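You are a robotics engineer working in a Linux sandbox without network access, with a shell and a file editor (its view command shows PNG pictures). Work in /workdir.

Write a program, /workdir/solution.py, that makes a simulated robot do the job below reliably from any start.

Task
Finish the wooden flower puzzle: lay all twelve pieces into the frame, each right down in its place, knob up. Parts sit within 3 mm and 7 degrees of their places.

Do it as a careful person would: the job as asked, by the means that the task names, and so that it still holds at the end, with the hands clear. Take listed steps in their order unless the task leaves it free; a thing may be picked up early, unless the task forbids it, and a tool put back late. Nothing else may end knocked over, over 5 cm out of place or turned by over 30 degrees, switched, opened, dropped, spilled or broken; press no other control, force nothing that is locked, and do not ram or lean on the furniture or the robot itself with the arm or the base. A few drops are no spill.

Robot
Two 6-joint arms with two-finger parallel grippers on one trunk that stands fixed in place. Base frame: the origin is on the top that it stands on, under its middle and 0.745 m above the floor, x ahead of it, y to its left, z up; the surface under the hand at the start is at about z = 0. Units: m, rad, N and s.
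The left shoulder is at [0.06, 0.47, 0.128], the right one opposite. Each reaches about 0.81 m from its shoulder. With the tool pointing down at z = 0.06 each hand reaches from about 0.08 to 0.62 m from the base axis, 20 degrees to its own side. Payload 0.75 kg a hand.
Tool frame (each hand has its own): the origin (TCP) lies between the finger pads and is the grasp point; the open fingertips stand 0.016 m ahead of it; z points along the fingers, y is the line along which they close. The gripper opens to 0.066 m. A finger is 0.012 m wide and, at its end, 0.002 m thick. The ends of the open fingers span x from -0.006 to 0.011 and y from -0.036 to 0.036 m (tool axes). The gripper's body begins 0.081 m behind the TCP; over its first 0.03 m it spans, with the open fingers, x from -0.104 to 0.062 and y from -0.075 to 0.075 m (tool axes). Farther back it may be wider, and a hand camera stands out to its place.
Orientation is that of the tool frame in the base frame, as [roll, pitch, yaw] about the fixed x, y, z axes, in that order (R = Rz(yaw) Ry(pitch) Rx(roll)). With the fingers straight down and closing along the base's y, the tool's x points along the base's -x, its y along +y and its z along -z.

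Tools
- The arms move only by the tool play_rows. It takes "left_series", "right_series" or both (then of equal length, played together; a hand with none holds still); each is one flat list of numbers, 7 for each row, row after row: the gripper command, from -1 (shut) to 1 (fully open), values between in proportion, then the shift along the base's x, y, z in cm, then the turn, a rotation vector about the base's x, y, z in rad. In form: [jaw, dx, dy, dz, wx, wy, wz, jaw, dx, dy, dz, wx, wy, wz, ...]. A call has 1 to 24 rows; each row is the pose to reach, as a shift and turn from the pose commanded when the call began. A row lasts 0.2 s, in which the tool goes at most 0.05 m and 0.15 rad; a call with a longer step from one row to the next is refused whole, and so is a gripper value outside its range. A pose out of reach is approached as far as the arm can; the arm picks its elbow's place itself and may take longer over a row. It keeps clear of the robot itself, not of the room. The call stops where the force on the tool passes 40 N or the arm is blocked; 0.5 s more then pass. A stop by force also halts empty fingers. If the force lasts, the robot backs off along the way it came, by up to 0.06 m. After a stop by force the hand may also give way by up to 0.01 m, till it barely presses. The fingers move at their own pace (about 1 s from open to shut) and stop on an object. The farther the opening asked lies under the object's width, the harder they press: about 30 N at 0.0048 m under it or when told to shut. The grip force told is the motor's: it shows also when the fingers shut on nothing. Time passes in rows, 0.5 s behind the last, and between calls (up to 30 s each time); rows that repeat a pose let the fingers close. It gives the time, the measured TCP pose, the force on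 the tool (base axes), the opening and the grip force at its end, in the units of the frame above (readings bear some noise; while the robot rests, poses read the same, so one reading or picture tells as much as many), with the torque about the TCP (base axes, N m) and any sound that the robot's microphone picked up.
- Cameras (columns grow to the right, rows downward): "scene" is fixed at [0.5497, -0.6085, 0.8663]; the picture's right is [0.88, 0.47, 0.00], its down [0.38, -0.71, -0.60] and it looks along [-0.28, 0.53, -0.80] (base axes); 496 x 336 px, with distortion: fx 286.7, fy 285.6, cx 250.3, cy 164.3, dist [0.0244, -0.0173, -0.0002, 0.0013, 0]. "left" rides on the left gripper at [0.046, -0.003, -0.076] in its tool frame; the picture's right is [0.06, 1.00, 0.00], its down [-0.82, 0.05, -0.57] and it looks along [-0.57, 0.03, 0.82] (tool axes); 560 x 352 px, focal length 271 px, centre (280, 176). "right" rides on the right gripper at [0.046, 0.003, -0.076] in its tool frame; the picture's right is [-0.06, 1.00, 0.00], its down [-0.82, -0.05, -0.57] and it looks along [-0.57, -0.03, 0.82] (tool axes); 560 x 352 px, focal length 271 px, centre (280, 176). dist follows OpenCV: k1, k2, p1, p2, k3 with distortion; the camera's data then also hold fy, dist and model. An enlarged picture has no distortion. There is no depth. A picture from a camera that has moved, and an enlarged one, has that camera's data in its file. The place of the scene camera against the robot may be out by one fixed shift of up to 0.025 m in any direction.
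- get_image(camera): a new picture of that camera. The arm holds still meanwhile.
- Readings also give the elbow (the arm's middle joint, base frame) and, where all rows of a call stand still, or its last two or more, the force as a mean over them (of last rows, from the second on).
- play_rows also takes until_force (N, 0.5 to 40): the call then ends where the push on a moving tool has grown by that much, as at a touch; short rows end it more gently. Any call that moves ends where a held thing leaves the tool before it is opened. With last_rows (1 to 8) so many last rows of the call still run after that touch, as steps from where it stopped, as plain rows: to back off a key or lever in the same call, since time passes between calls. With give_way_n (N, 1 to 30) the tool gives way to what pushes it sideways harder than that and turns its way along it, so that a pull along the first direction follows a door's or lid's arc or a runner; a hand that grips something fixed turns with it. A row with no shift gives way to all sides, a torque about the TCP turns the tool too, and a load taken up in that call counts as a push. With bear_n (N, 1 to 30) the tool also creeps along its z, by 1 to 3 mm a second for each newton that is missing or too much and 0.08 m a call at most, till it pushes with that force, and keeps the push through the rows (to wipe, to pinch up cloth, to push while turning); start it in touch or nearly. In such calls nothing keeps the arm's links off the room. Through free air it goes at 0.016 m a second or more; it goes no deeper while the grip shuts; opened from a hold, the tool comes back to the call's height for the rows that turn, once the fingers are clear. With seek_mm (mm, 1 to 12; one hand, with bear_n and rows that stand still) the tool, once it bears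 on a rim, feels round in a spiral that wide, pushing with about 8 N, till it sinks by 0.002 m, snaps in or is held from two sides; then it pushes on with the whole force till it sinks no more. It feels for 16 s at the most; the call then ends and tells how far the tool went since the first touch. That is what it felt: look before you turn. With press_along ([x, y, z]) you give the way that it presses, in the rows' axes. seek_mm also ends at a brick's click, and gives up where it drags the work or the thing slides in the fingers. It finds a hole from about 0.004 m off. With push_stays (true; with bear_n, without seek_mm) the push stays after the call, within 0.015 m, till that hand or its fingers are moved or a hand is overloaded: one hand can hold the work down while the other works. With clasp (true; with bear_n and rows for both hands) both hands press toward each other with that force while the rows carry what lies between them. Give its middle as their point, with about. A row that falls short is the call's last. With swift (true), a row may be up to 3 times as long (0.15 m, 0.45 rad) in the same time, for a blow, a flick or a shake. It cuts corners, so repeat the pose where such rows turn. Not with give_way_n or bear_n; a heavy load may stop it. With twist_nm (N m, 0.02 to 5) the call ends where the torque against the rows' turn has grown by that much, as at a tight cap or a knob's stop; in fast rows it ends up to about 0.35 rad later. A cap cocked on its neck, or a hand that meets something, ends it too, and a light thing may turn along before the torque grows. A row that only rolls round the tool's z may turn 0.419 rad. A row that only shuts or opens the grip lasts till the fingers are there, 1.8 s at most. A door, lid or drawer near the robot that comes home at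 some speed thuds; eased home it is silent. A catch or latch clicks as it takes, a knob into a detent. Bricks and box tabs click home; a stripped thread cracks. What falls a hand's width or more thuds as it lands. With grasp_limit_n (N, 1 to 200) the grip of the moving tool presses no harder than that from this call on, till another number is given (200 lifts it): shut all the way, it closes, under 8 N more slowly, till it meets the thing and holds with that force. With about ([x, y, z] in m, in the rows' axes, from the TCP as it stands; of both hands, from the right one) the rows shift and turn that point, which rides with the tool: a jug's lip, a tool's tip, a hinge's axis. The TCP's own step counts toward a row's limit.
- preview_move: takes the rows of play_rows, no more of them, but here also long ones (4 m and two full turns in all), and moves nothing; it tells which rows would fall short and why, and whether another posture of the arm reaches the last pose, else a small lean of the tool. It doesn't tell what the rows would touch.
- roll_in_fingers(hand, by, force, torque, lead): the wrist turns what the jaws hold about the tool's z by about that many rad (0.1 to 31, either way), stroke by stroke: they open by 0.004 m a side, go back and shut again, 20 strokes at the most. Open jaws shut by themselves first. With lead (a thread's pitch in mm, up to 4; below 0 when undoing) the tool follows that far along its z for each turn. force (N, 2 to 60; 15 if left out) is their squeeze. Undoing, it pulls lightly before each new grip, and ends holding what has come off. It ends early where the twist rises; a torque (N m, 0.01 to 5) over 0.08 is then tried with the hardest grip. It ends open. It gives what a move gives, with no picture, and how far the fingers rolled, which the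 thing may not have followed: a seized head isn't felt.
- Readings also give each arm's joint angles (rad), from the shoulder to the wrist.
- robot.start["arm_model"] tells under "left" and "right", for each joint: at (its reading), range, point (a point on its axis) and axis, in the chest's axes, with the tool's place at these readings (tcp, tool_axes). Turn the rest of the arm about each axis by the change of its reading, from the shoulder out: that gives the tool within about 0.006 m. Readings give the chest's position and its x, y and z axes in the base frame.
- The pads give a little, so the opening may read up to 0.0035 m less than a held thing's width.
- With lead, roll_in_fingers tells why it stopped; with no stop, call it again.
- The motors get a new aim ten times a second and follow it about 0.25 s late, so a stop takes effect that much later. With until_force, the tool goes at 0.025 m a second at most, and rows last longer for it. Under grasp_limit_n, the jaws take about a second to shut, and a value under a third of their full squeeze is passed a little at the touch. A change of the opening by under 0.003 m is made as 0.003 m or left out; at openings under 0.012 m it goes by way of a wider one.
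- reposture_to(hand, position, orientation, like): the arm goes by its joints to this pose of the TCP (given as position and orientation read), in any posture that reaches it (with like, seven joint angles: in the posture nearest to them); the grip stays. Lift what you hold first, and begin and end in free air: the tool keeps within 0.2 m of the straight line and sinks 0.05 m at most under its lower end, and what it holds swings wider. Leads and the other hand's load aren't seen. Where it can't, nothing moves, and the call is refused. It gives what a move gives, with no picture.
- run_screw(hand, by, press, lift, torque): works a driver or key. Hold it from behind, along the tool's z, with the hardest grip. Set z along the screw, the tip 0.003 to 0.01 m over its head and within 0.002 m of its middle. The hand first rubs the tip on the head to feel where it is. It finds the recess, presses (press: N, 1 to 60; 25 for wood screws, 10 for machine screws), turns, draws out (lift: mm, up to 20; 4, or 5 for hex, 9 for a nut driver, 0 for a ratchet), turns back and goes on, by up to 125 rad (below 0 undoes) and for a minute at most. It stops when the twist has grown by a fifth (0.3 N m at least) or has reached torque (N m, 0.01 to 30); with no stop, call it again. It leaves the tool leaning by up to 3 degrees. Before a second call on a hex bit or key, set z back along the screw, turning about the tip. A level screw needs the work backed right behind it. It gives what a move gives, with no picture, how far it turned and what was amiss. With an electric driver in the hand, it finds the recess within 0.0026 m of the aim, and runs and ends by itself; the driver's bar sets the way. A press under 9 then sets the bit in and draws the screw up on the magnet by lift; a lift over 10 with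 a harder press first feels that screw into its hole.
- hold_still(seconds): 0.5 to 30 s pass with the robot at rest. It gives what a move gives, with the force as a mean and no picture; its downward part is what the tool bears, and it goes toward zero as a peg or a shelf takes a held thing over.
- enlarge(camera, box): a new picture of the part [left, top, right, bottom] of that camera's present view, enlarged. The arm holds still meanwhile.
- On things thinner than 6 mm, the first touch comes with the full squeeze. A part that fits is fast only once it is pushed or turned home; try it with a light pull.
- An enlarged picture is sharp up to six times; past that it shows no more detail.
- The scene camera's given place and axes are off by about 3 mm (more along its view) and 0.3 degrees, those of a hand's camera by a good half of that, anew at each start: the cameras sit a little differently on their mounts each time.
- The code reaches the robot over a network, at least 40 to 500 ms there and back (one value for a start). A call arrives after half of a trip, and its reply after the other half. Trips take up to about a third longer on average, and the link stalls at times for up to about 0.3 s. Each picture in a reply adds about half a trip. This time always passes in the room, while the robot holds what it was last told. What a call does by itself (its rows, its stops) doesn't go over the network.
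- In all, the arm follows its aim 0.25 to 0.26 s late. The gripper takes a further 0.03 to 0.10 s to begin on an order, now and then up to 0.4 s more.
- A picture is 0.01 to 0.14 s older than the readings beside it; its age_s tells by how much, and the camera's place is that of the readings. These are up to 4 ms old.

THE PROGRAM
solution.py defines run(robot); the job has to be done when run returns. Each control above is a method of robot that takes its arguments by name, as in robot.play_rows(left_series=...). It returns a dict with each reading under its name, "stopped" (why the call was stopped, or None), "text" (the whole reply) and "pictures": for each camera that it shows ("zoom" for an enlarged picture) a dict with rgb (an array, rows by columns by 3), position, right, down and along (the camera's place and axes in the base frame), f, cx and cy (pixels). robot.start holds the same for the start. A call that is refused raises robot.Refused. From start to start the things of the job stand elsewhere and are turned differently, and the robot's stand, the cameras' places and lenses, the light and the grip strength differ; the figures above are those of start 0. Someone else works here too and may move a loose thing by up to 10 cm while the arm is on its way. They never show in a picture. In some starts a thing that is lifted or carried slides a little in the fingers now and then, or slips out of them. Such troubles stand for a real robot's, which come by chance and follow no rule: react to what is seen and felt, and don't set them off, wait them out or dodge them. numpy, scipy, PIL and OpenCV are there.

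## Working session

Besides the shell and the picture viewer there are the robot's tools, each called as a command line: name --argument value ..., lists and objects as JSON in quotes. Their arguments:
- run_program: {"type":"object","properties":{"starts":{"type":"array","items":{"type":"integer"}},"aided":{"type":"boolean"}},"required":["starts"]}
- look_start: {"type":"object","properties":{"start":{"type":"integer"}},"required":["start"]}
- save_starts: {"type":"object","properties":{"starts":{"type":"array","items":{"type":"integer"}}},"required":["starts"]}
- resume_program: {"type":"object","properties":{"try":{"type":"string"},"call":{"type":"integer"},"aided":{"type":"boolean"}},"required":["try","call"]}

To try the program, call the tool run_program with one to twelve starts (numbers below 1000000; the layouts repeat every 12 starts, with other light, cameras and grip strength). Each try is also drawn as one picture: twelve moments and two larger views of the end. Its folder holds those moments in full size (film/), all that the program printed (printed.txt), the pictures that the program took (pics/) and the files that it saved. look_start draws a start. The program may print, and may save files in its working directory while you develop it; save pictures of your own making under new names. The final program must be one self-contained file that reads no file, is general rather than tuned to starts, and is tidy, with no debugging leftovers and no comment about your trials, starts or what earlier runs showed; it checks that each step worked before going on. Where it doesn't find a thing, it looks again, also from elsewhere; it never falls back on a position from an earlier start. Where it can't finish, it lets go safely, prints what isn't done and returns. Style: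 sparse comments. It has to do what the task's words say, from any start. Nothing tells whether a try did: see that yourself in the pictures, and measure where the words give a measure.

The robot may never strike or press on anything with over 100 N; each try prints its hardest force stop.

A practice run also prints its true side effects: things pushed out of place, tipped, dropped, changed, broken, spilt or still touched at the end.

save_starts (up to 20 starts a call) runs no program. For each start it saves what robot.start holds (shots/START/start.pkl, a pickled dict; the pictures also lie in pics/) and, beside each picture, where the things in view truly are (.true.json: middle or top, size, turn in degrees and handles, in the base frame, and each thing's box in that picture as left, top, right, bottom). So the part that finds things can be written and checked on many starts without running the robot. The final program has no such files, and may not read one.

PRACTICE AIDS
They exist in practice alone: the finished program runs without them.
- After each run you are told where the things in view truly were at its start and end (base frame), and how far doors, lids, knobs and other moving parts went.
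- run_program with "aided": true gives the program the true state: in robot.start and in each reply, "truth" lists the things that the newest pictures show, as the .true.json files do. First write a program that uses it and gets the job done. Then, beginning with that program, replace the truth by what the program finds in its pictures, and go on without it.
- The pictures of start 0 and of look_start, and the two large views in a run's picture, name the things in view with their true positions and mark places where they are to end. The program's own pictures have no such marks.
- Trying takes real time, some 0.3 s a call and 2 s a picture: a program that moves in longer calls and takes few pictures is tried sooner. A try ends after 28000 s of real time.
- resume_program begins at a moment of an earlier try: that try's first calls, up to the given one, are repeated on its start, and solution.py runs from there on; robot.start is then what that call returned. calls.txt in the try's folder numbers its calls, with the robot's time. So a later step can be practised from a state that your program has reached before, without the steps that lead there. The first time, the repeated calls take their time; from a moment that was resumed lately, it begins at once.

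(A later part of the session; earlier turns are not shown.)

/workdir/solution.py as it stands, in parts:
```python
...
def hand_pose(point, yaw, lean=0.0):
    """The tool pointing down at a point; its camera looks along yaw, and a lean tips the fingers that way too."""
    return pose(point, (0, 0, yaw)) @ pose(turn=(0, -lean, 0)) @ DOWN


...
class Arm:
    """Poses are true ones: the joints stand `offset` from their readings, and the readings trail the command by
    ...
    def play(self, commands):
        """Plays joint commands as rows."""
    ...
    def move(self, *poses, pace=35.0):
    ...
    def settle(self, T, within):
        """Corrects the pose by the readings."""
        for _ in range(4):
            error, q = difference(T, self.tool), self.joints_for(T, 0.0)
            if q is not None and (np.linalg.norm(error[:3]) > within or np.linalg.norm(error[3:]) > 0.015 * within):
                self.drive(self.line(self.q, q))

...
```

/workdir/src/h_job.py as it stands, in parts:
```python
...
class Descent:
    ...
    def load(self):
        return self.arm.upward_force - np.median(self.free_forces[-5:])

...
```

```bash
cd /workdir && cat runs/021_start4/notes.txt
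```

```text
still [0.3299, -0.0986, 0.1405] [3.138, 0.005, -2.147] [0.941, 0.361, 0.0, 1.368, 0.003, 1.408, -0.054] [0.1551, -0.3391, 0.3881]
still [0.3297, -0.0989, 0.1405] [3.138, 0.005, -2.147] [0.941, 0.361, 0.0, 1.368, 0.003, 1.408, -0.054] [0.1551, -0.3391, 0.3881]
still [0.3296, -0.0989, 0.1406] [3.138, 0.005, -2.147] [0.941, 0.36, 0.0, 1.37, 0.003, 1.408, -0.054] [0.1549, -0.3398, 0.388]
still [0.3296, -0.0989, 0.1407] [3.138, 0.005, -2.147] [0.941, 0.36, 0.0, 1.37, 0.003, 1.408, -0.054] [0.1549, -0.3398, 0.388]
still [0.3295, -0.0989, 0.1407] [3.138, 0.005, -2.147] [0.941, 0.36, 0.0, 1.37, 0.003, 1.408, -0.054] [0.1549, -0.3398, 0.388]
still [0.3294, -0.099, 0.1408] [3.138, 0.005, -2.147] [0.941, 0.36, 0.0, 1.37, 0.003, 1.408, -0.054] [0.1549, -0.3398, 0.388]
still [0.3294, -0.099, 0.1409] [3.138, 0.005, -2.147] [0.941, 0.36, 0.0, 1.37, 0.003, 1.408, -0.054] [0.1549, -0.3398, 0.388]
still [0.3293, -0.099, 0.1409] [3.138, 0.005, -2.147] [0.941, 0.36, 0.0, 1.37, 0.003, 1.407, -0.054] [0.1549, -0.3398, 0.388]
cam [ 0.3 -0.1  0.2] [ 0.3  0.5 -0.8]
cam [ 0.3 -0.1  0.2] [ 0.3  0.5 -0.8]
hold [0.3292, -0.099, 0.141] [3.138, 0.005, -2.147] [0.941, 0.358, 0.0, 1.37, 0.005, 1.407, -0.054] [0.1549, -0.3398, 0.388]
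hold [0.329, -0.0991, 0.141] [3.138, 0.005, -2.147] [0.941, 0.358, 0.0, 1.37, 0.005, 1.407, -0.054] [0.1549, -0.3398, 0.388]
hold [0.329, -0.099, 0.1411] [3.138, 0.007, -2.147] [0.941, 0.358, 0.0, 1.372, 0.005, 1.407, -0.054] [0.1549, -0.3398, 0.388]
tiny [0.3289, -0.099, 0.1411] [3.138, 0.007, -2.147] [0.941, 0.358, 0.0, 1.372, 0.005, 1.407, -0.054] [0.1549, -0.3398, 0.388]
tiny [0.3289, -0.099, 0.1412] [3.138, 0.007, -2.147] [0.941, 0.358, 0.0, 1.372, 0.005, 1.407, -0.054] [0.1549, -0.3398, 0.388]
cam [ 0.3 -0.1  0.2] [ 0.3  0.5 -0.8]
tiny [0.3288, -0.099, 0.1412] [3.138, 0.007, -2.147] [0.941, 0.358, 0.0, 1.372, 0.005, 1.407, -0.054] [0.1549, -0.3398, 0.388]
tiny [0.3288, -0.0991, 0.1413] [3.138, 0.007, -2.147] [0.942, 0.356, 0.0, 1.372, 0.005, 1.407, -0.054] [0.1541, -0.3399, 0.3879]
cam [ 0.3 -0.1  0.2] [ 0.3  0.5 -0.8]
tiny [0.3287, -0.0991, 0.1413] [3.138, 0.007, -2.147] [0.942, 0.356, 0.0, 1.372, 0.005, 1.407, -0.054] [0.1541, -0.3399, 0.3879]
tiny [0.3287, -0.099, 0.1414] [3.138, 0.007, -2.147] [0.942, 0.356, 0.0, 1.372, 0.005, 1.407, -0.054] [0.1541, -0.3399, 0.3879]
cam [ 0.3 -0.1  0.2] [ 0.3  0.5 -0.8]
tiny [0.3286, -0.099, 0.1415] [3.138, 0.007, -2.147] [0.942, 0.356, 0.0, 1.372, 0.005, 1.407, -0.054] [0.1541, -0.3399, 0.3879]
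tiny [0.3287, -0.0989, 0.1419] [3.138, 0.009, -2.147] [0.942, 0.356, 0.0, 1.372, 0.005, 1.407, -0.054] [0.1541, -0.3399, 0.3879]
cam [ 0.3 -0.1  0.2] [ 0.3  0.5 -0.8]
down [0.3286, -0.0989, 0.1419] [3.138, 0.009, -2.147] [0.942, 0.356, 0.0, 1.372, 0.005, 1.407, -0.054] [0.1541, -0.3399, 0.3879]
down [0.3291, -0.0986, 0.1408] [3.138, 0.012, -2.147] [0.942, 0.356, 0.0, 1.375, 0.005, 1.4, -0.054] [0.154, -0.3399, 0.389]
down [0.3293, -0.0983, 0.1407] [3.138, 0.014, -2.147] [0.942, 0.356, 0.0, 1.375, 0.005, 1.396, -0.054] [0.154, -0.3399, 0.389]
down [0.329, -0.0982, 0.1398] [3.138, 0.014, -2.147] [0.942, 0.356, 0.0, 1.379, 0.005, 1.395, -0.054] [0.154, -0.3399, 0.389]
cam [ 0.3 -0.1  0.2] [ 0.3  0.5 -0.8]
down [0.3288, -0.0982, 0.1389] [3.138, 0.015, -2.147] [0.942, 0.354, 0.0, 1.382, 0.005, 1.389, -0.054] [0.154, -0.3399, 0.389]
down [0.3286, -0.0985, 0.1374] [3.138, 0.014, -2.147] [0.942, 0.354, 0.0, 1.389, 0.005, 1.384, -0.054] [0.154, -0.3399, 0.389]
down [0.3288, -0.0981, 0.1365] [3.138, 0.017, -2.147] [0.942, 0.354, 0.0, 1.393, 0.005, 1.377, -0.054] [0.154, -0.3399, 0.389]
down [0.3284, -0.0987, 0.1349] [3.138, 0.016, -2.147] [0.942, 0.354, 0.0, 1.398, 0.005, 1.375, -0.054] [0.1539, -0.3413, 0.3891]
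cam [ 0.3 -0.1  0.2] [ 0.3  0.5 -0.8]
down [0.3285, -0.0986, 0.1343] [3.138, 0.017, -2.147] [0.942, 0.354, 0.0, 1.4, 0.005, 1.37, -0.054] [0.1539, -0.3413, 0.3891]
down [0.3286, -0.0986, 0.1334] [3.138, 0.019, -2.147] [0.942, 0.354, 0.0, 1.403, 0.005, 1.365, -0.054] [0.1539, -0.3413, 0.3891]
down [0.3287, -0.0985, 0.1331] [3.138, 0.021, -2.147] [0.942, 0.354, 0.0, 1.405, 0.005, 1.363, -0.054] [0.1539, -0.3413, 0.3891]
down [0.3284, -0.0983, 0.1321] [3.138, 0.021, -2.147] [0.942, 0.354, 0.0, 1.407, 0.005, 1.36, -0.054] [0.1539, -0.3413, 0.3891]
cam [ 0.3 -0.1  0.2] [ 0.3  0.5 -0.8]
down [0.3284, -0.0984, 0.132] [3.138, 0.021, -2.147] [0.942, 0.354, 0.0, 1.408, 0.005, 1.36, -0.054] [0.1539, -0.3413, 0.3891]
down [0.3286, -0.0981, 0.1312] [3.138, 0.023, -2.147] [0.942, 0.354, 0.0, 1.41, 0.005, 1.354, -0.054] [0.1539, -0.3413, 0.3891]
down [0.3283, -0.0988, 0.1291] [3.138, 0.021, -2.147] [0.942, 0.354, 0.0, 1.417, 0.005, 1.351, -0.054] [0.1539, -0.3413, 0.3891]
down [0.3282, -0.0986, 0.1285] [3.138, 0.023, -2.147] [0.942, 0.354, 0.0, 1.421, 0.005, 1.346, -0.054] [0.1539, -0.3413, 0.3891]
cam [ 0.3 -0.1  0.2] [ 0.3  0.5 -0.8]
```

```bash
cd /workdir && cat > dev/x_tiny.py <<'E'

np.set_printoptions(precision=1,suppress=True,linewidth=250)
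def run(robot):
    F=open('notes.txt','w')
    def note(*a): print(*a,file=F,flush=True)
    a=Arm(robot,'right')
    T=hand_pose((330,-100,160),1.0)
    a.move(T);a.settle(T,1)
    for wig in (0,0.012,0.03):
      note('WIGGLE',wig)
      for j,size,n in ((4,1.5,20),(4,-1.5,20),(3,1.5,20),(3,-1.5,20),(1,2.5,20),(1,-2.5,20)):
        q0=a.q.copy();out=[];p0=a.tool;P=[]
        for k in range(n):
            d=np.zeros(6);d[j]=size*1e-3
            c=a.command+d
            a.play([c+np.r_[0,0,0,0,0,wig*(-1)**k]]*(wig>0)+[c]);out.append((a.q-q0)*1e3)
        out=np.array(out);note(j,size,n,'end',out[-1]);note('  self ',out[:,j])
        note('  elbow',out[:,2]);note('  other',out[:,4 if j!=4 else 3])
E
cat src/[a-h]_*.py dev/x_tiny.py > solution.py
```

```text
(no output)
```

run_program --starts '[4]' --aided true

```text
start 4: the program ran to its end; ended at 329 s after 364 calls; force stops 0; side effects: none; picture: runs/022_start4/film.png
truly, at the start (base frame, m): puzzle frame middle [0.33, 0.08, 0.009], turned -90.0 degrees; yellow petal piece middle [0.482, 0.283, 0.022], turned -166.0 degrees; yellow petal piece middle [0.356, 0.318, 0.022], turned -156.0 degrees; yellow petal piece middle [0.276, 0.514, 0.02], turned -17.0 degrees; yellow petal piece middle [0.429, -0.283, 0.022], turned 110.0 degrees; yellow petal piece middle [0.356, -0.305, 0.022], turned -78.0 degrees; yellow petal piece middle [0.083, -0.185, 0.014], turned 129.0 degrees; orange middle piece middle [0.35, -0.145, 0.022], turned -80.0 degrees; large leaf piece middle [0.357, 0.407, 0.022], turned -65.0 degrees; long leaf piece middle [0.406, -0.092, 0.022], turned -175.0 degrees; broad leaf piece middle [0.281, -0.271, 0.022], turned -143.0 degrees; small leaf piece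 middle [0.275, 0.376, 0.022], turned 91.0 degrees; brown stalk piece middle [0.45, 0.5, 0.022], turned 101.0 degrees; puzzle parts board middle [0.35, 0.388, 0.004], turned -86.0 degrees; puzzle pieces board middle [0.35, -0.215, 0.004], turned -90.0 degrees
truly, at the end (base frame, m): puzzle frame middle [0.33, 0.08, 0.009], turned -90.0 degrees; yellow petal piece middle [0.482, 0.283, 0.022], turned -166.0 degrees; yellow petal piece middle [0.356, 0.318, 0.022], turned -156.0 degrees; yellow petal piece middle [0.276, 0.514, 0.02], turned -17.0 degrees; yellow petal piece middle [0.429, -0.283, 0.022], turned 110.0 degrees; yellow petal piece middle [0.356, -0.305, 0.022], turned -78.0 degrees; yellow petal piece middle [0.083, -0.185, 0.014], turned 129.0 degrees; orange middle piece middle [0.35, -0.145, 0.022], turned -80.0 degrees; large leaf piece middle [0.357, 0.407, 0.022], turned -65.0 degrees; long leaf piece middle [0.406, -0.092, 0.022], turned -175.0 degrees; broad leaf piece middle [0.281, -0.271, 0.022], turned -143.0 degrees; small leaf piece middle [0.275, 0.376, 0.022], turned 91.0 degrees; brown stalk piece middle [0.45, 0.5, 0.022], turned 101.0 degrees; puzzle pieces board middle [0.35, -0.215, 0.004], turned -90.0 degrees; puzzle parts board middle [0.35, 0.388, 0.004], turned -86.0 degrees; yellow t-shirt middle [0.305, -0.486, 0.028], its own corners (two of the hem, then the upper outer ends) [[0.242, -0.468, 0.002], [0.271, -0.555, 0.002], [0.301, -0.582, 0.001], [0.261, -0.404, 0.001]], the middle of its top edge [0.405, -0.507, 0.002], 20% lying open
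```

```bash
cd /workdir && cat runs/022_start4/notes.txt
```

```text
WIGGLE 0
4 1.5 20 end [ 4.7 -0.8  2.6  3.4 30.5  7.4]
  self  [-1.4  2.1  2.   1.6  7.2  9.9  9.9  9.8 14.7 14.8 14.8 14.6 16.2 16.2 16.1 16.6 24.4 24.4 24.4 30.5]
  elbow [2.2 2.2 2.5 3.1 2.7 0.8 0.8 1.  2.2 2.  2.  2.4 5.4 5.4 5.7 5.  0.5 0.8 0.8 2.6]
  other [-0.  -0.2 -0.2 -0.2  0.6  0.5  0.5  0.5  2.3  2.3  2.3  2.3  4.1  4.1  4.1  4.1  5.7  6.7  6.7  3.4]
4 -1.5 20 end [  2.3   0.8  -1.8  -0.6 -24.    3.3]
  self  [  0.3   0.5   0.5  -1.8  -4.6  -7.1  -9.9  -7.6  -7.4  -9.6  -9.4  -8.9 -21.5 -22.2 -22.4 -22.4 -25.3 -25.3 -24.2 -24. ]
  elbow [-0.3 -0.7 -0.7 -0.4  1.8 -0.3 -1.3 -2.2 -2.7 -1.6 -2.  -2.7  0.2 -0.7 -0.9 -0.9 -1.  -1.  -1.4 -1.8]
  other [-0.   0.   0.   0.1  0.3 -1.5 -1.3 -1.4 -1.4 -1.3 -1.3 -1.3 -0.7 -0.7 -0.7 -0.7 -0.5 -0.5 -0.6 -0.6]
3 1.5 20 end [ 0.3 -0.5  1.2 32.7 -9.  -0.1]
  self  [-0.   7.4  7.5  7.5  7.5  7.4  7.3  7.3  7.4 16.2 16.2 16.2 16.2 16.2 23.6 23.6 23.6 23.6 23.6 32.7]
  elbow [-0.3 -0.4 -0.6  0.4  1.1  0.4 -0.6 -0.6  0.9  1.1  0.3 -0.4 -0.8 -0.5  0.8  0.1  1.1  1.1  1.1  1.2]
  other [ 0.3 -6.1 -7.2 -7.8 -8.2 -7.  -4.4 -4.4 -6.7 -1.1 -0.9 -0.4 -1.2 -1.4 -8.7 -8.5 -9.1 -9.1 -9.1 -9. ]
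3 -1.5 20 end [  0.3  -0.    0.4 -27.2   0.3   0.1]
  self  [  0.9   0.9  -6.1  -6.1  -6.1  -6.1  -6.1 -13.1 -13.1 -13.1 -13.1 -13.1 -20.1 -20.1 -20.1 -20.1 -20.2 -27.2 -27.2 -27.2]
  elbow [-0.2 -0.2  1.1  1.1  1.1  0.8  0.8  1.8  1.5  1.5  1.5  1.5  0.2  0.7  1.2  1.2 -1.  -0.1  0.4  0.4]
  other [ 2.1  2.1  0.2  0.2  0.2  0.5  0.5 -0.3 -0.  -0.  -0.  -0.  -1.3 -2.  -2.1 -2.1  0.7  0.4  0.3  0.3]
1 2.5 20 end [ 0.  37.5  8.5 -5.4 -1.3  0.6]
  self  [ 0.   0.3  0.6  0.2  3.2  1.7  3.   5.9 12.5 12.7 12.5 12.6 17.7 21.4 21.7 23.2 24.9 33.5 34.9 37.5]
  elbow [ 0.3 -0.4 -0.7  0.7 -0.5  2.5  5.4  6.1  7.8  7.   9.9 10.4  7.7  7.7  8.6  9.   8.1  9.8  9.7  8.5]
  other [  7.5   6.9  -0.1  -3.2   0.1  -5.4  -7.7  -7.3   0.5  -1.   -9.7 -10.3  -6.7  -5.4  -6.5  -6.5  -5.2   1.5   2.2  -1.3]
1 -2.5 20 end [  0.6 -26.6  -5.8   3.6   2.6   0.2]
  self  [  0.6   0.4   0.5   0.9   0.8   1.3   1.    1.5   0.4   0.1  -0.   -1.4  -7.4  -7.6  -8.9 -14.2 -17.6 -18.5 -18.  -26.6]
  elbow [ 0.5  0.6  0.3 -0.6 -0.7 -1.7 -1.7 -2.9 -1.4 -1.8 -2.6 -3.5 -1.8 -2.2 -3.1 -3.8 -3.6 -3.2 -4.8 -5.8]
  other [ 1.9  4.   1.2  3.7  4.9  4.3  5.7  5.5 -0.9  4.8  5.7  7.  -1.7  0.9  5.1  2.1  0.3  3.8  9.   2.6]
WIGGLE 0.012
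4 1.5 20 end [ 0.4 -6.1 -3.8 -0.8 25.9  2.6]
  self  [-1.9 -3.8  4.5  1.3  9.8  7.5  9.1  9.5 16.1 15.6 11.3 16.2 25.  21.4 26.7 24.8 30.9 26.  25.9 25.9]
  elbow [ 0.4  2.3 -0.3  0.8  2.   3.5  1.9  1.6  1.   1.1  2.3  0.6 -2.3 -2.1 -2.3 -1.5 -3.9 -4.2 -3.8 -3.8]
  other [ 0.1  0.3 -0.1 -1.   1.6  0.7 -1.3 -0.3  0.4  0.4 -1.3  0.4  0.1  0.2  1.   1.1  0.8 -0.8 -0.8 -0.8]
4 -1.5 20 end [  0.2  -1.4  -1.8  -0.9 -18.9  -3.9]
  self  [ -0.3  -0.1   2.3  -7.4   0.   -2.6  -6.7  -6.7  -6.2 -10.2 -11.9 -11.1  -7.8 -14.4 -14.1 -14.2 -20.4 -20.6 -20.3 -18.9]
  elbow [ 0.8  0.6 -0.2  6.4  5.5  5.1  6.6  4.6  3.6  4.3  4.2  1.8  0.8  0.2 -0.1  0.2 -0.2 -0.4 -0.7 -1.8]
  other [ 0.   1.8  0.8  1.   1.7 -0.2  0.  -0.   0.1 -0.7  0.4 -0.5  0.4  0.8  0.8 -0.3 -0.9 -0.9 -0.9 -0.9]
3 1.5 20 end [-0.8 -2.5  2.5 28.7 -9.4 -2.9]
  self  [ 0.1  0.1  0.1  0.1  9.3  8.2  9.3  8.2 14.5 14.5 14.5 14.5 14.2 21.3 21.3 21.4 21.5 28.7 28.6 28.7]
  elbow [1.5 0.7 0.7 0.4 0.9 0.6 0.6 0.4 2.2 2.5 2.6 2.3 3.5 1.8 0.5 1.1 2.7 3.7 3.2 2.5]
  other [-2.3 -2.  -2.  -1.7 -3.4 -3.1 -3.1 -2.9 -7.2 -7.2 -7.3 -7.  -3.4 -2.4 -2.2 -4.3 -7.  -9.  -8.7 -9.4]
3 -1.5 20 end [ -0.2   0.7  -0.3 -26.5   5.2   0.6]
  self  [ -0.2  -0.2  -0.2  -7.3  -7.3  -7.3  -7.2 -11.3 -11.2 -11.1 -18.2 -18.5 -18.3 -18.2 -23.2 -23.5 -23.4 -23.4 -26.5 -26.5]
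  elbow [-0.2 -0.4  0.3 -0.5 -0.5 -0.8  0.2 -1.3 -0.4  0.2  0.4  0.3  1.   2.2  2.   2.   2.4  1.6  0.4 -0.3]
  other [ 3.   3.2  2.8  4.6  4.5  4.9  2.5  5.   2.4  0.4  1.9  6.1  3.8  1.2 -0.8  4.1  2.2  2.5  4.8  5.2]
1 2.5 20 end [-0.6 34.9  7.7 -5.7 -9.9  4. ]
  self  [-0.7 -2.4 -1.3 -2.3  0.4  1.8  7.9  8.9  9.1 16.1 18.2 18.3 16.8 20.2 26.  28.4 31.1 32.  30.5 34.9]
  elbow [1.  3.4 5.7 7.2 4.4 4.7 4.6 4.8 8.5 5.4 6.3 6.5 8.7 5.6 7.5 6.8 5.4 4.8 9.7 7.7]
  other [ -2.4  -0.1  -8.5 -11.2  -4.9  -5.4  -5.8  -6.7 -10.6  -2.6  -3.6  -3.8 -10.8  -4.8  -0.6  -1.2  -0.5  -2.2 -13.4  -9.9]
1 -2.5 20 end [  0.2 -26.   -1.9   1.    8.9  -0.9]
  self  [  0.7   0.6  -0.4  -0.   -0.2  -0.1  -0.9  -0.9  -2.5  -2.9  -3.7  -5.2  -7.7  -8.2  -8.5 -14.  -17.2 -18.3 -19.2 -26. ]
  elbow [ 0.3  0.1  1.8  1.5  1.8  1.4  2.   1.9  3.6  3.5  4.5  2.9  1.6 -0.7 -3.7 -0.3 -2.  -1.  -1.5 -1.9]
  other [ 1.2  2.3  3.7  1.7  1.5  3.9 10.9  1.4 -0.8 -0.3  2.5  7.4  6.2  7.1  7.4  3.4  3.5 10.4 12.   8.9]
WIGGLE 0.03
4 1.5 20 end [  1.4  -3.2 -10.1   0.7  34.4  -5.6]
  self  [ 1.6 -5.9 -2.1  0.6  2.7  3.3  5.  13.2 16.1 21.7 17.8 25.  20.7 25.  28.4 27.7 29.9 28.5 30.8 34.4]
  elbow [ -0.1   0.2  -0.6  -1.3   0.3   0.   -1.6  -0.9  -1.9  -7.9  -9.1  -8.7  -7.5  -8.5  -8.8  -6.7  -7.   -7.5  -7.9 -10.1]
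  other [ 2.1  4.3  2.3  2.   2.   1.8  2.1  1.3  1.5  1.   1.8  1.1  1.7  0.9  1.4  0.9 -0.6  0.8  1.4  0.7]
4 -1.5 20 end [  0.2  -3.3   5.    1.9 -33.6  -7.1]
  self  [ -6.3  -4.5  -6.6 -13.4 -14.  -10.8  -8.1  -9.6 -21.  -21.3 -16.9 -18.8 -21.8 -22.6 -22.2 -27.3 -29.6 -30.3 -30.9 -33.6]
  elbow [1.2 2.3 2.5 2.5 3.6 3.1 1.4 1.6 3.5 4.3 2.8 2.7 5.2 4.4 3.8 5.1 5.8 5.8 5.2 5. ]
  other [ 0.8  0.2  0.7  0.7  1.   0.4  0.7  0.6  0.5 -0.9 -0.7 -1.  -0.7 -0.8 -0.6  2.4  1.7  2.6  1.8  1.9]
3 1.5 20 end [-0.7 -2.1 -2.5 30.7 -2.5  1.1]
  self  [-0.1  0.2  0.2  5.   5.2  5.  10.1 10.1 11.3 15.5 16.5 16.4 16.5 22.1 23.3 23.3 22.4 23.4 23.4 30.7]
  elbow [-1.4  1.4  2.   1.7  0.2  0.1 -2.8 -3.2 -1.7 -1.5 -2.1 -3.2 -2.2 -4.  -3.5 -4.  -3.2 -3.7 -3.2 -2.5]
  other [ 4.6 -4.1 -3.2 -0.7 -0.8  1.6  5.1  2.8  0.2 -3.5 -3.4 -1.9 -3.7  6.8  3.6  4.   1.2  1.8  1.2 -2.5]
3 -1.5 20 end [ -0.5  -0.9   5.1 -30.5   0.9   0.7]
  self  [ -0.1  -2.6  -4.3  -2.6  -4.3 -13.5 -12.4 -13.6 -14.3 -15.3 -14.3 -20.4 -20.4 -20.3 -25.3 -25.3 -25.3 -25.2 -32.2 -30.5]
  elbow [2.9 5.2 2.3 4.2 2.4 2.4 2.1 2.  1.2 1.  1.2 1.3 1.6 2.  2.5 2.7 2.6 2.6 5.2 5.1]
  other [-3.8  3.7  2.2  5.1  2.1  3.5  3.6  6.1  0.6  0.9  0.6  3.4  3.1  1.2  0.3  0.4  0.6 -1.3 -4.   0.9]
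1 2.5 20 end [-0.3 39.2  7.   2.2 -4.  -2.5]
  self  [-0.7 -0.  -1.1  0.9  2.2  2.3  6.1  7.5  8.9 11.  16.  23.  23.3 23.5 26.5 26.1 28.1 33.8 34.5 39.2]
  elbow [1.  3.7 5.3 2.3 4.3 4.5 7.1 8.6 7.2 7.3 7.4 3.1 2.5 3.1 4.2 7.5 7.3 8.  6.  7. ]
  other [ -3.4  -6.6  -4.3  -6.4  -4.6  -7.8  -9.2  -2.1  -1.3  -3.3  -3.5   1.1  -3.   -6.5  -8.  -10.5  -5.4  -2.7  -8.8  -4. ]
1 -2.5 20 end [  0.1 -26.8  -5.2   0.8   6.    2. ]
  self  [  0.2   0.1  -0.1  -0.3   0.3  -0.7   0.   -0.9  -1.8  -5.6  -5.8  -8.7 -12.6 -15.2 -17.1 -17.1 -19.6 -20.6 -24.1 -26.8]
  elbow [-0.  -0.3  0.4  0.8 -0.8  0.4 -1.3 -0.5 -3.  -1.3 -2.  -0.4 -2.1 -0.2 -0.9 -2.3 -3.6 -4.6 -2.5 -5.2]
  other [-1.4 -3.1 -3.7 -3.7  4.   1.1  4.8  3.2  1.7 -3.4  6.5 -0.3  1.3  1.1  1.9  4.1  4.   7.9  7.5  6. ]
```

```bash
cd /workdir; ls runs/*/rep.pkl; cat > dev/p3.py <<'E'
import pickle,glob,numpy as np,collections
np.set_printoptions(precision=1,suppress=True,linewidth=200)
for f in glob.glob('runs/*/rep.pkl'):
    out=pickle.load(open(f,'rb'));g=collections.defaultdict(list)
    for side,j,amp,n,d,a,b in out: g[side,tuple(j),amp,n].append((a-d,b-d))
    print(f)
    for k,v in g.items():
        v=np.array(v)*1e3;print(k,'same',v[1:3,0].std(0),'all',v[1:,0].std(0),'relaxed',v[1:,1].std(0))
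E
python dev/p3.py; cat dev/x_side.py | head -50
```

```text
runs/013_start0/rep.pkl
runs/013_start5/rep.pkl
runs/013_start5/rep.pkl
('right', (0, 2, 5), 0.012, 1) same [1.4 0.2 0.  1.5 0.2 2.6] all [1.5 0.6 1.4 1.7 1.2 2.9] relaxed [1.6 0.8 2.9 1.6 3.  2.8]
('right', (0, 2, 5), 0.03, 1) same [0.1 0.3 2.9 0.  1.2 0.6] all [0.9 0.5 4.  1.  2.5 1.7] relaxed [0.9 0.6 2.6 1.  2.9 1.5]
('right', (0, 2, 5), 0.03, 4) same [0.5 0.6 4.2 0.  2.6 1.5] all [0.8 0.6 4.2 0.7 3.  3. ] relaxed [0.9 0.5 3.8 0.7 3.  3.4]
('right', (3, 4), 0.012, 1) same [0.3 0.  1.  1.  1.  0.5] all [0.3 0.7 2.6 2.8 4.5 0.7] relaxed [0.3 0.6 2.2 2.5 3.4 0.8]
('right', (3, 4), 0.03, 1) same [0.1 1.  2.6 2.5 3.6 0.6] all [0.2 0.9 2.  2.3 2.5 0.6] relaxed [0.2 0.9 1.9 2.4 3.4 0.8]
('right', (3, 4), 0.03, 4) same [0.2 0.1 0.5 1.  0.6 0.3] all [0.2 0.7 1.5 1.5 3.  1. ] relaxed [0.2 1.  1.5 1.8 2.9 0.9]
('right', (1,), 0.012, 1) same [0.2 1.2 0.8 1.5 1.1 0.4] all [0.2 3.3 2.1 1.2 2.9 0.3] relaxed [0.2 3.5 2.7 0.6 3.7 0.1]
('right', (1,), 0.03, 1) same [0.1 3.4 0.9 1.1 1.3 0.3] all [0.3 2.4 2.7 1.4 2.5 0.5] relaxed [0.4 3.2 3.9 1.5 0.9 0.6]
('right', (1,), 0.03, 4) same [0.1 0.  0.4 1.  0.6 0.2] all [0.2 1.5 1.3 0.7 1.1 0.3] relaxed [0.2 1.7 1.6 1.3 4.  0.3]
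('left', (0, 2, 5), 0.012, 1) same [0.1 0.2 2.3 1.1 1.4 0.4] all [1.2 0.5 3.4 0.7 2.3 1.6] relaxed [1.2 0.3 1.4 0.9 2.1 1.7]
('left', (0, 2, 5), 0.03, 1) same [0.5 0.3 0.9 0.7 0.3 1.7] all [1.  0.3 3.4 0.7 2.3 1.7] relaxed [1.2 0.6 2.5 1.  1.6 1.6]
('left', (0, 2, 5), 0.03, 4) same [0.  0.1 1.2 0.3 1.5 2.1] all [1.1 0.7 1.4 1.2 2.3 2.9] relaxed [1.2 0.4 0.9 1.  2.2 2.3]
('left', (3, 4), 0.012, 1) same [0.2 0.2 0.4 0.1 1.9 0.2] all [0.4 0.9 2.2 1.6 2.1 0.5] relaxed [0.5 0.7 2.3 1.6 2.1 0.5]
('left', (3, 4), 0.03, 1) same [0.1 0.4 0.5 0.9 2.8 0.9] all [0.3 0.4 0.6 1.2 3.  0.7] relaxed [0.3 0.3 0.6 1.  2.8 0.7]
('left', (3, 4), 0.03, 4) same [0.4 0.3 0.4 1.5 0.  0.7] all [0.5 0.5 0.5 2.4 2.8 0.6] relaxed [0.3 0.7 0.7 1.9 2.4 0.5]
('left', (1,), 0.012, 1) same [0.4 0.2 0.2 1.7 2.7 0.8] all [0.4 1.7 1.3 1.4 2.2 0.8] relaxed [0.3 2.  0.6 1.3 2.1 0.7]
('left', (1,), 0.03, 1) same [0.2 0.7 0.4 0.9 2.3 0.2] all [0.3 1.6 0.9 1.7 2.2 0.6] relaxed [0.3 1.8 0.8 1.4 3.2 0.3]
('left', (1,), 0.03, 4) same [0.3 1.3 0.1 1.3 0.3 0.1] all [0.3 1.7 1.1 1.3 1.2 0.6] relaxed [0.2 2.  1.5 0.6 3.3 0.7]
runs/013_start0/rep.pkl
('right', (0, 2, 5), 0.012, 1) same [0.2 0.3 2.4 0.5 1.6 0.8] all [1.8 0.5 5.3 0.8 2.5 2.6] relaxed [2.  0.5 4.7 1.  2.5 2.5]
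('right', (0, 2, 5), 0.03, 1) same [1.1 0.9 8.2 0.2 5.1 3. ] all [0.8 0.7 5.6 0.7 3.8 2. ] relaxed [0.9 0.5 3.4 0.5 1.7 2.1]
('right', (0, 2, 5), 0.03, 4) same [0.4 0.4 1.2 1.6 1.5 1.6] all [0.9 0.7 1.3 1.5 2.  2.5] relaxed [1.2 0.5 1.9 1.7 2.6 2.3]
('right', (3, 4), 0.012, 1) same [0.1 1.2 1.  0.2 2.6 0.1] all [0.3 0.9 2.  2.  2.3 0.9] relaxed [0.3 0.5 1.2 2.  4.1 0.9]
('right', (3, 4), 0.03, 1) same [0.  0.2 0.6 1.5 6.  0.8] all [0.3 0.3 4.1 1.8 5.1 0.8] relaxed [0.3 0.8 5.5 1.7 4.7 0.5]
('right', (3, 4), 0.03, 4) same [0.2 0.5 1.1 1.  2.1 0.3] all [0.3 0.7 2.  2.5 3.4 0.7] relaxed [0.2 0.5 1.3 1.3 2.8 0.9]
('right', (1,), 0.012, 1) same [0.  3.7 1.1 0.6 1.8 0.1] all [0.3 3.8 4.7 1.1 4.3 0.3] relaxed [0.4 3.4 4.7 1.4 2.  0.5]
('right', (1,), 0.03, 1) same [0.3 0.7 1.2 0.1 3.  0.3] all [0.4 2.7 3.5 1.  2.9 1.2] relaxed [0.3 3.1 4.  0.7 3.2 1.1]
('right', (1,), 0.03, 4) same [0.2 1.6 2.6 1.  0.5 0.1] all [0.3 2.9 2.6 1.2 2.4 1. ] relaxed [0.2 2.5 2.  0.9 1.3 0.9]
('left', (0, 2, 5), 0.012, 1) same [0.2 0.3 4.9 1.3 2.4 0.6] all [1.5 0.5 4.  1.6 3.1 2.8] relaxed [1.2 0.5 3.3 1.6 1.5 2.6]
('left', (0, 2, 5), 0.03, 1) same [0.4 0.4 3.2 1.  1.8 3.2] all [2.3 0.7 5.1 1.  3.8 2.9] relaxed [2.2 0.4 5.1 1.4 2.6 3.5]
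('left', (0, 2, 5), 0.03, 4) same [0.3 0.3 2.1 0.1 1.  0.3] all [0.6 0.5 4.8 1.4 2.4 3. ] relaxed [0.8 0.6 2.9 1.3 1.1 2.6]
('left', (3, 4), 0.012, 1) same [0.  0.6 1.4 0.1 2.3 0. ] all [0.4 1.  2.1 1.5 2.4 0.8] relaxed [0.6 0.6 1.3 1.  3.5 1.2]
('left', (3, 4), 0.03, 1) same [0.2 0.4 0.4 1.7 2.  0.6] all [0.3 0.5 0.9 1.6 2.9 0.6] relaxed [0.3 0.5 1.  1.4 3.6 0.8]
('left', (3, 4), 0.03, 4) same [0.1 0.3 0.5 2.3 2.1 0.6] all [0.2 0.7 1.2 1.5 2.8 0.8] relaxed [0.3 0.4 0.8 1.1 3.1 1.1]
('left', (1,), 0.012, 1) same [0.1 1.7 0.4 1.7 1.4 0.5] all [0.4 1.8 1.2 1.2 3.  0.9] relaxed [0.5 1.6 1.2 1.5 3.  1. ]
('left', (1,), 0.03, 1) same [0.1 1.5 1.8 0.3 0.8 0.2] all [0.2 4.6 3.3 0.7 3.1 0.8] relaxed [0.3 4.6 3.1 1.  2.4 0.5]
('left', (1,), 0.03, 4) same [0.2 0.9 0.3 0.2 0.6 0.1] all [0.3 2.3 1.  0.6 1.7 0.3] relaxed [0.4 2.8 1.3 0.7 2.9 0.7]
import pickle
np.set_printoptions(precision=1,suppress=True,linewidth=170)
LOG=[]
_look=Arm.look
def look(self,box=None,tag=''):
    v=_look(self,box)
    LOG.append(dict(tag=tag,side=self.side,rgb=v.rgb,f=v.f,cx=v.centre[0]+.5,cy=v.centre[1]+.5,camera=v.camera,mount=self.mount,opening=self.opening,q=self.q.copy(),tool=self.tool))
    return v
Arm.look=look
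def run(robot):
    arms=[Arm(robot,s) for s in ('right','left')]
    truth=robot.start['truth']
    for a in arms:
        assert a.move(hand_pose((280,a.sign*400,220),0))
    frame=None
    try:
      for a in arms:
        sc=[]
        for x,y,yaw in ((350,90,-np.pi/2),(330,0,-0.5),(400,150,-1.2),(260,100,-0.7)):
            assert a.move(hand_pose((x,a.sign*y,240),a.sign*yaw,0.0))
            v=a.look(tag='find'); f=find_frame(v); sc.append(round(f.score,2))
            if f.score>.45: break
        a.sightings.append((a.q.copy(),inv(f.T)@v.camera))
        frame=calibrate(arms,f.T if frame is None else frame)
        to=unit(a.points[1,:2]-frame[:2,3]); radial=np.arctan2(*(-to)[::-1])
        near=frame[:2,3]+to*max(20,np.linalg.norm(a.points[1,:2]-frame[:2,3])-500)
        for turn,z,side in ((1.3,130,0),(2.5,100,30),(0,90,-30),(-1.3,150,-20),(-2.5,110,20)):
            p=near+outward(to)*side
            ok=a.move(hand_pose((*p,z),radial+turn*a.sign*-1))
            v=a.look(tag='cal'); f=refit_frame(v,frame); sc.append(round(f.score,2))
            if f.score>.4:
                a.sightings.append((a.q.copy(),inv(f.T)@v.camera)); frame=calibrate(arms,frame)
        print(a.side,*sc)
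        a.move(hand_pose((280,a.sign*400,220),0))
      t=truth[0]
      print('frame err',frame[:2,3]-1e3*np.array(t['centre'][:2]),(np.degrees(yaw_of(frame))-t['yaw']).round(1),'rms',np.sqrt((calibrate.misfit**2).mean(0)),*[a.offset*1e3 for a in arms])
      for a in arms:
        for t in truth:
            if 'board' in t['name'] or 'frame' in t['name'] or 'piece' not in t['name'] or t['tilt']: continue
            c=np.array(t['centre'])*1e3
            if (c[1]-frame[1,3])*a.sign<0: continue
            radial=np.arctan2(*(c[:2]-a.points[1,:2])[::-1])
            for turn,back,z,lean in ((0,10,110,0),(2.0*a.sign,0,80,0),(0,130,45,0.35)):
                d=np.array([np.cos(radial+turn),np.sin(radial+turn)])
                T=hand_pose((*(c[:2]-back*d),z),radial+turn,lean)
                if not a.move(raised(T,max(0,90-z)),T): continue
                v=a.look(tag='near '+t['name']); LOG[-1]['truth']=t
                u=v.pixels(apply(inv(v.camera),c)); r=(max(t['size'])*500+8)*271/apply(inv(v.camera),c)[2]
                box=[max(0,u[0]-r),max(0,u[1]-r),min(560,u[0]+r),min(352,u[1]+r)]
                if box[2]-box[0]>20 and box[3]-box[1]>20:
```

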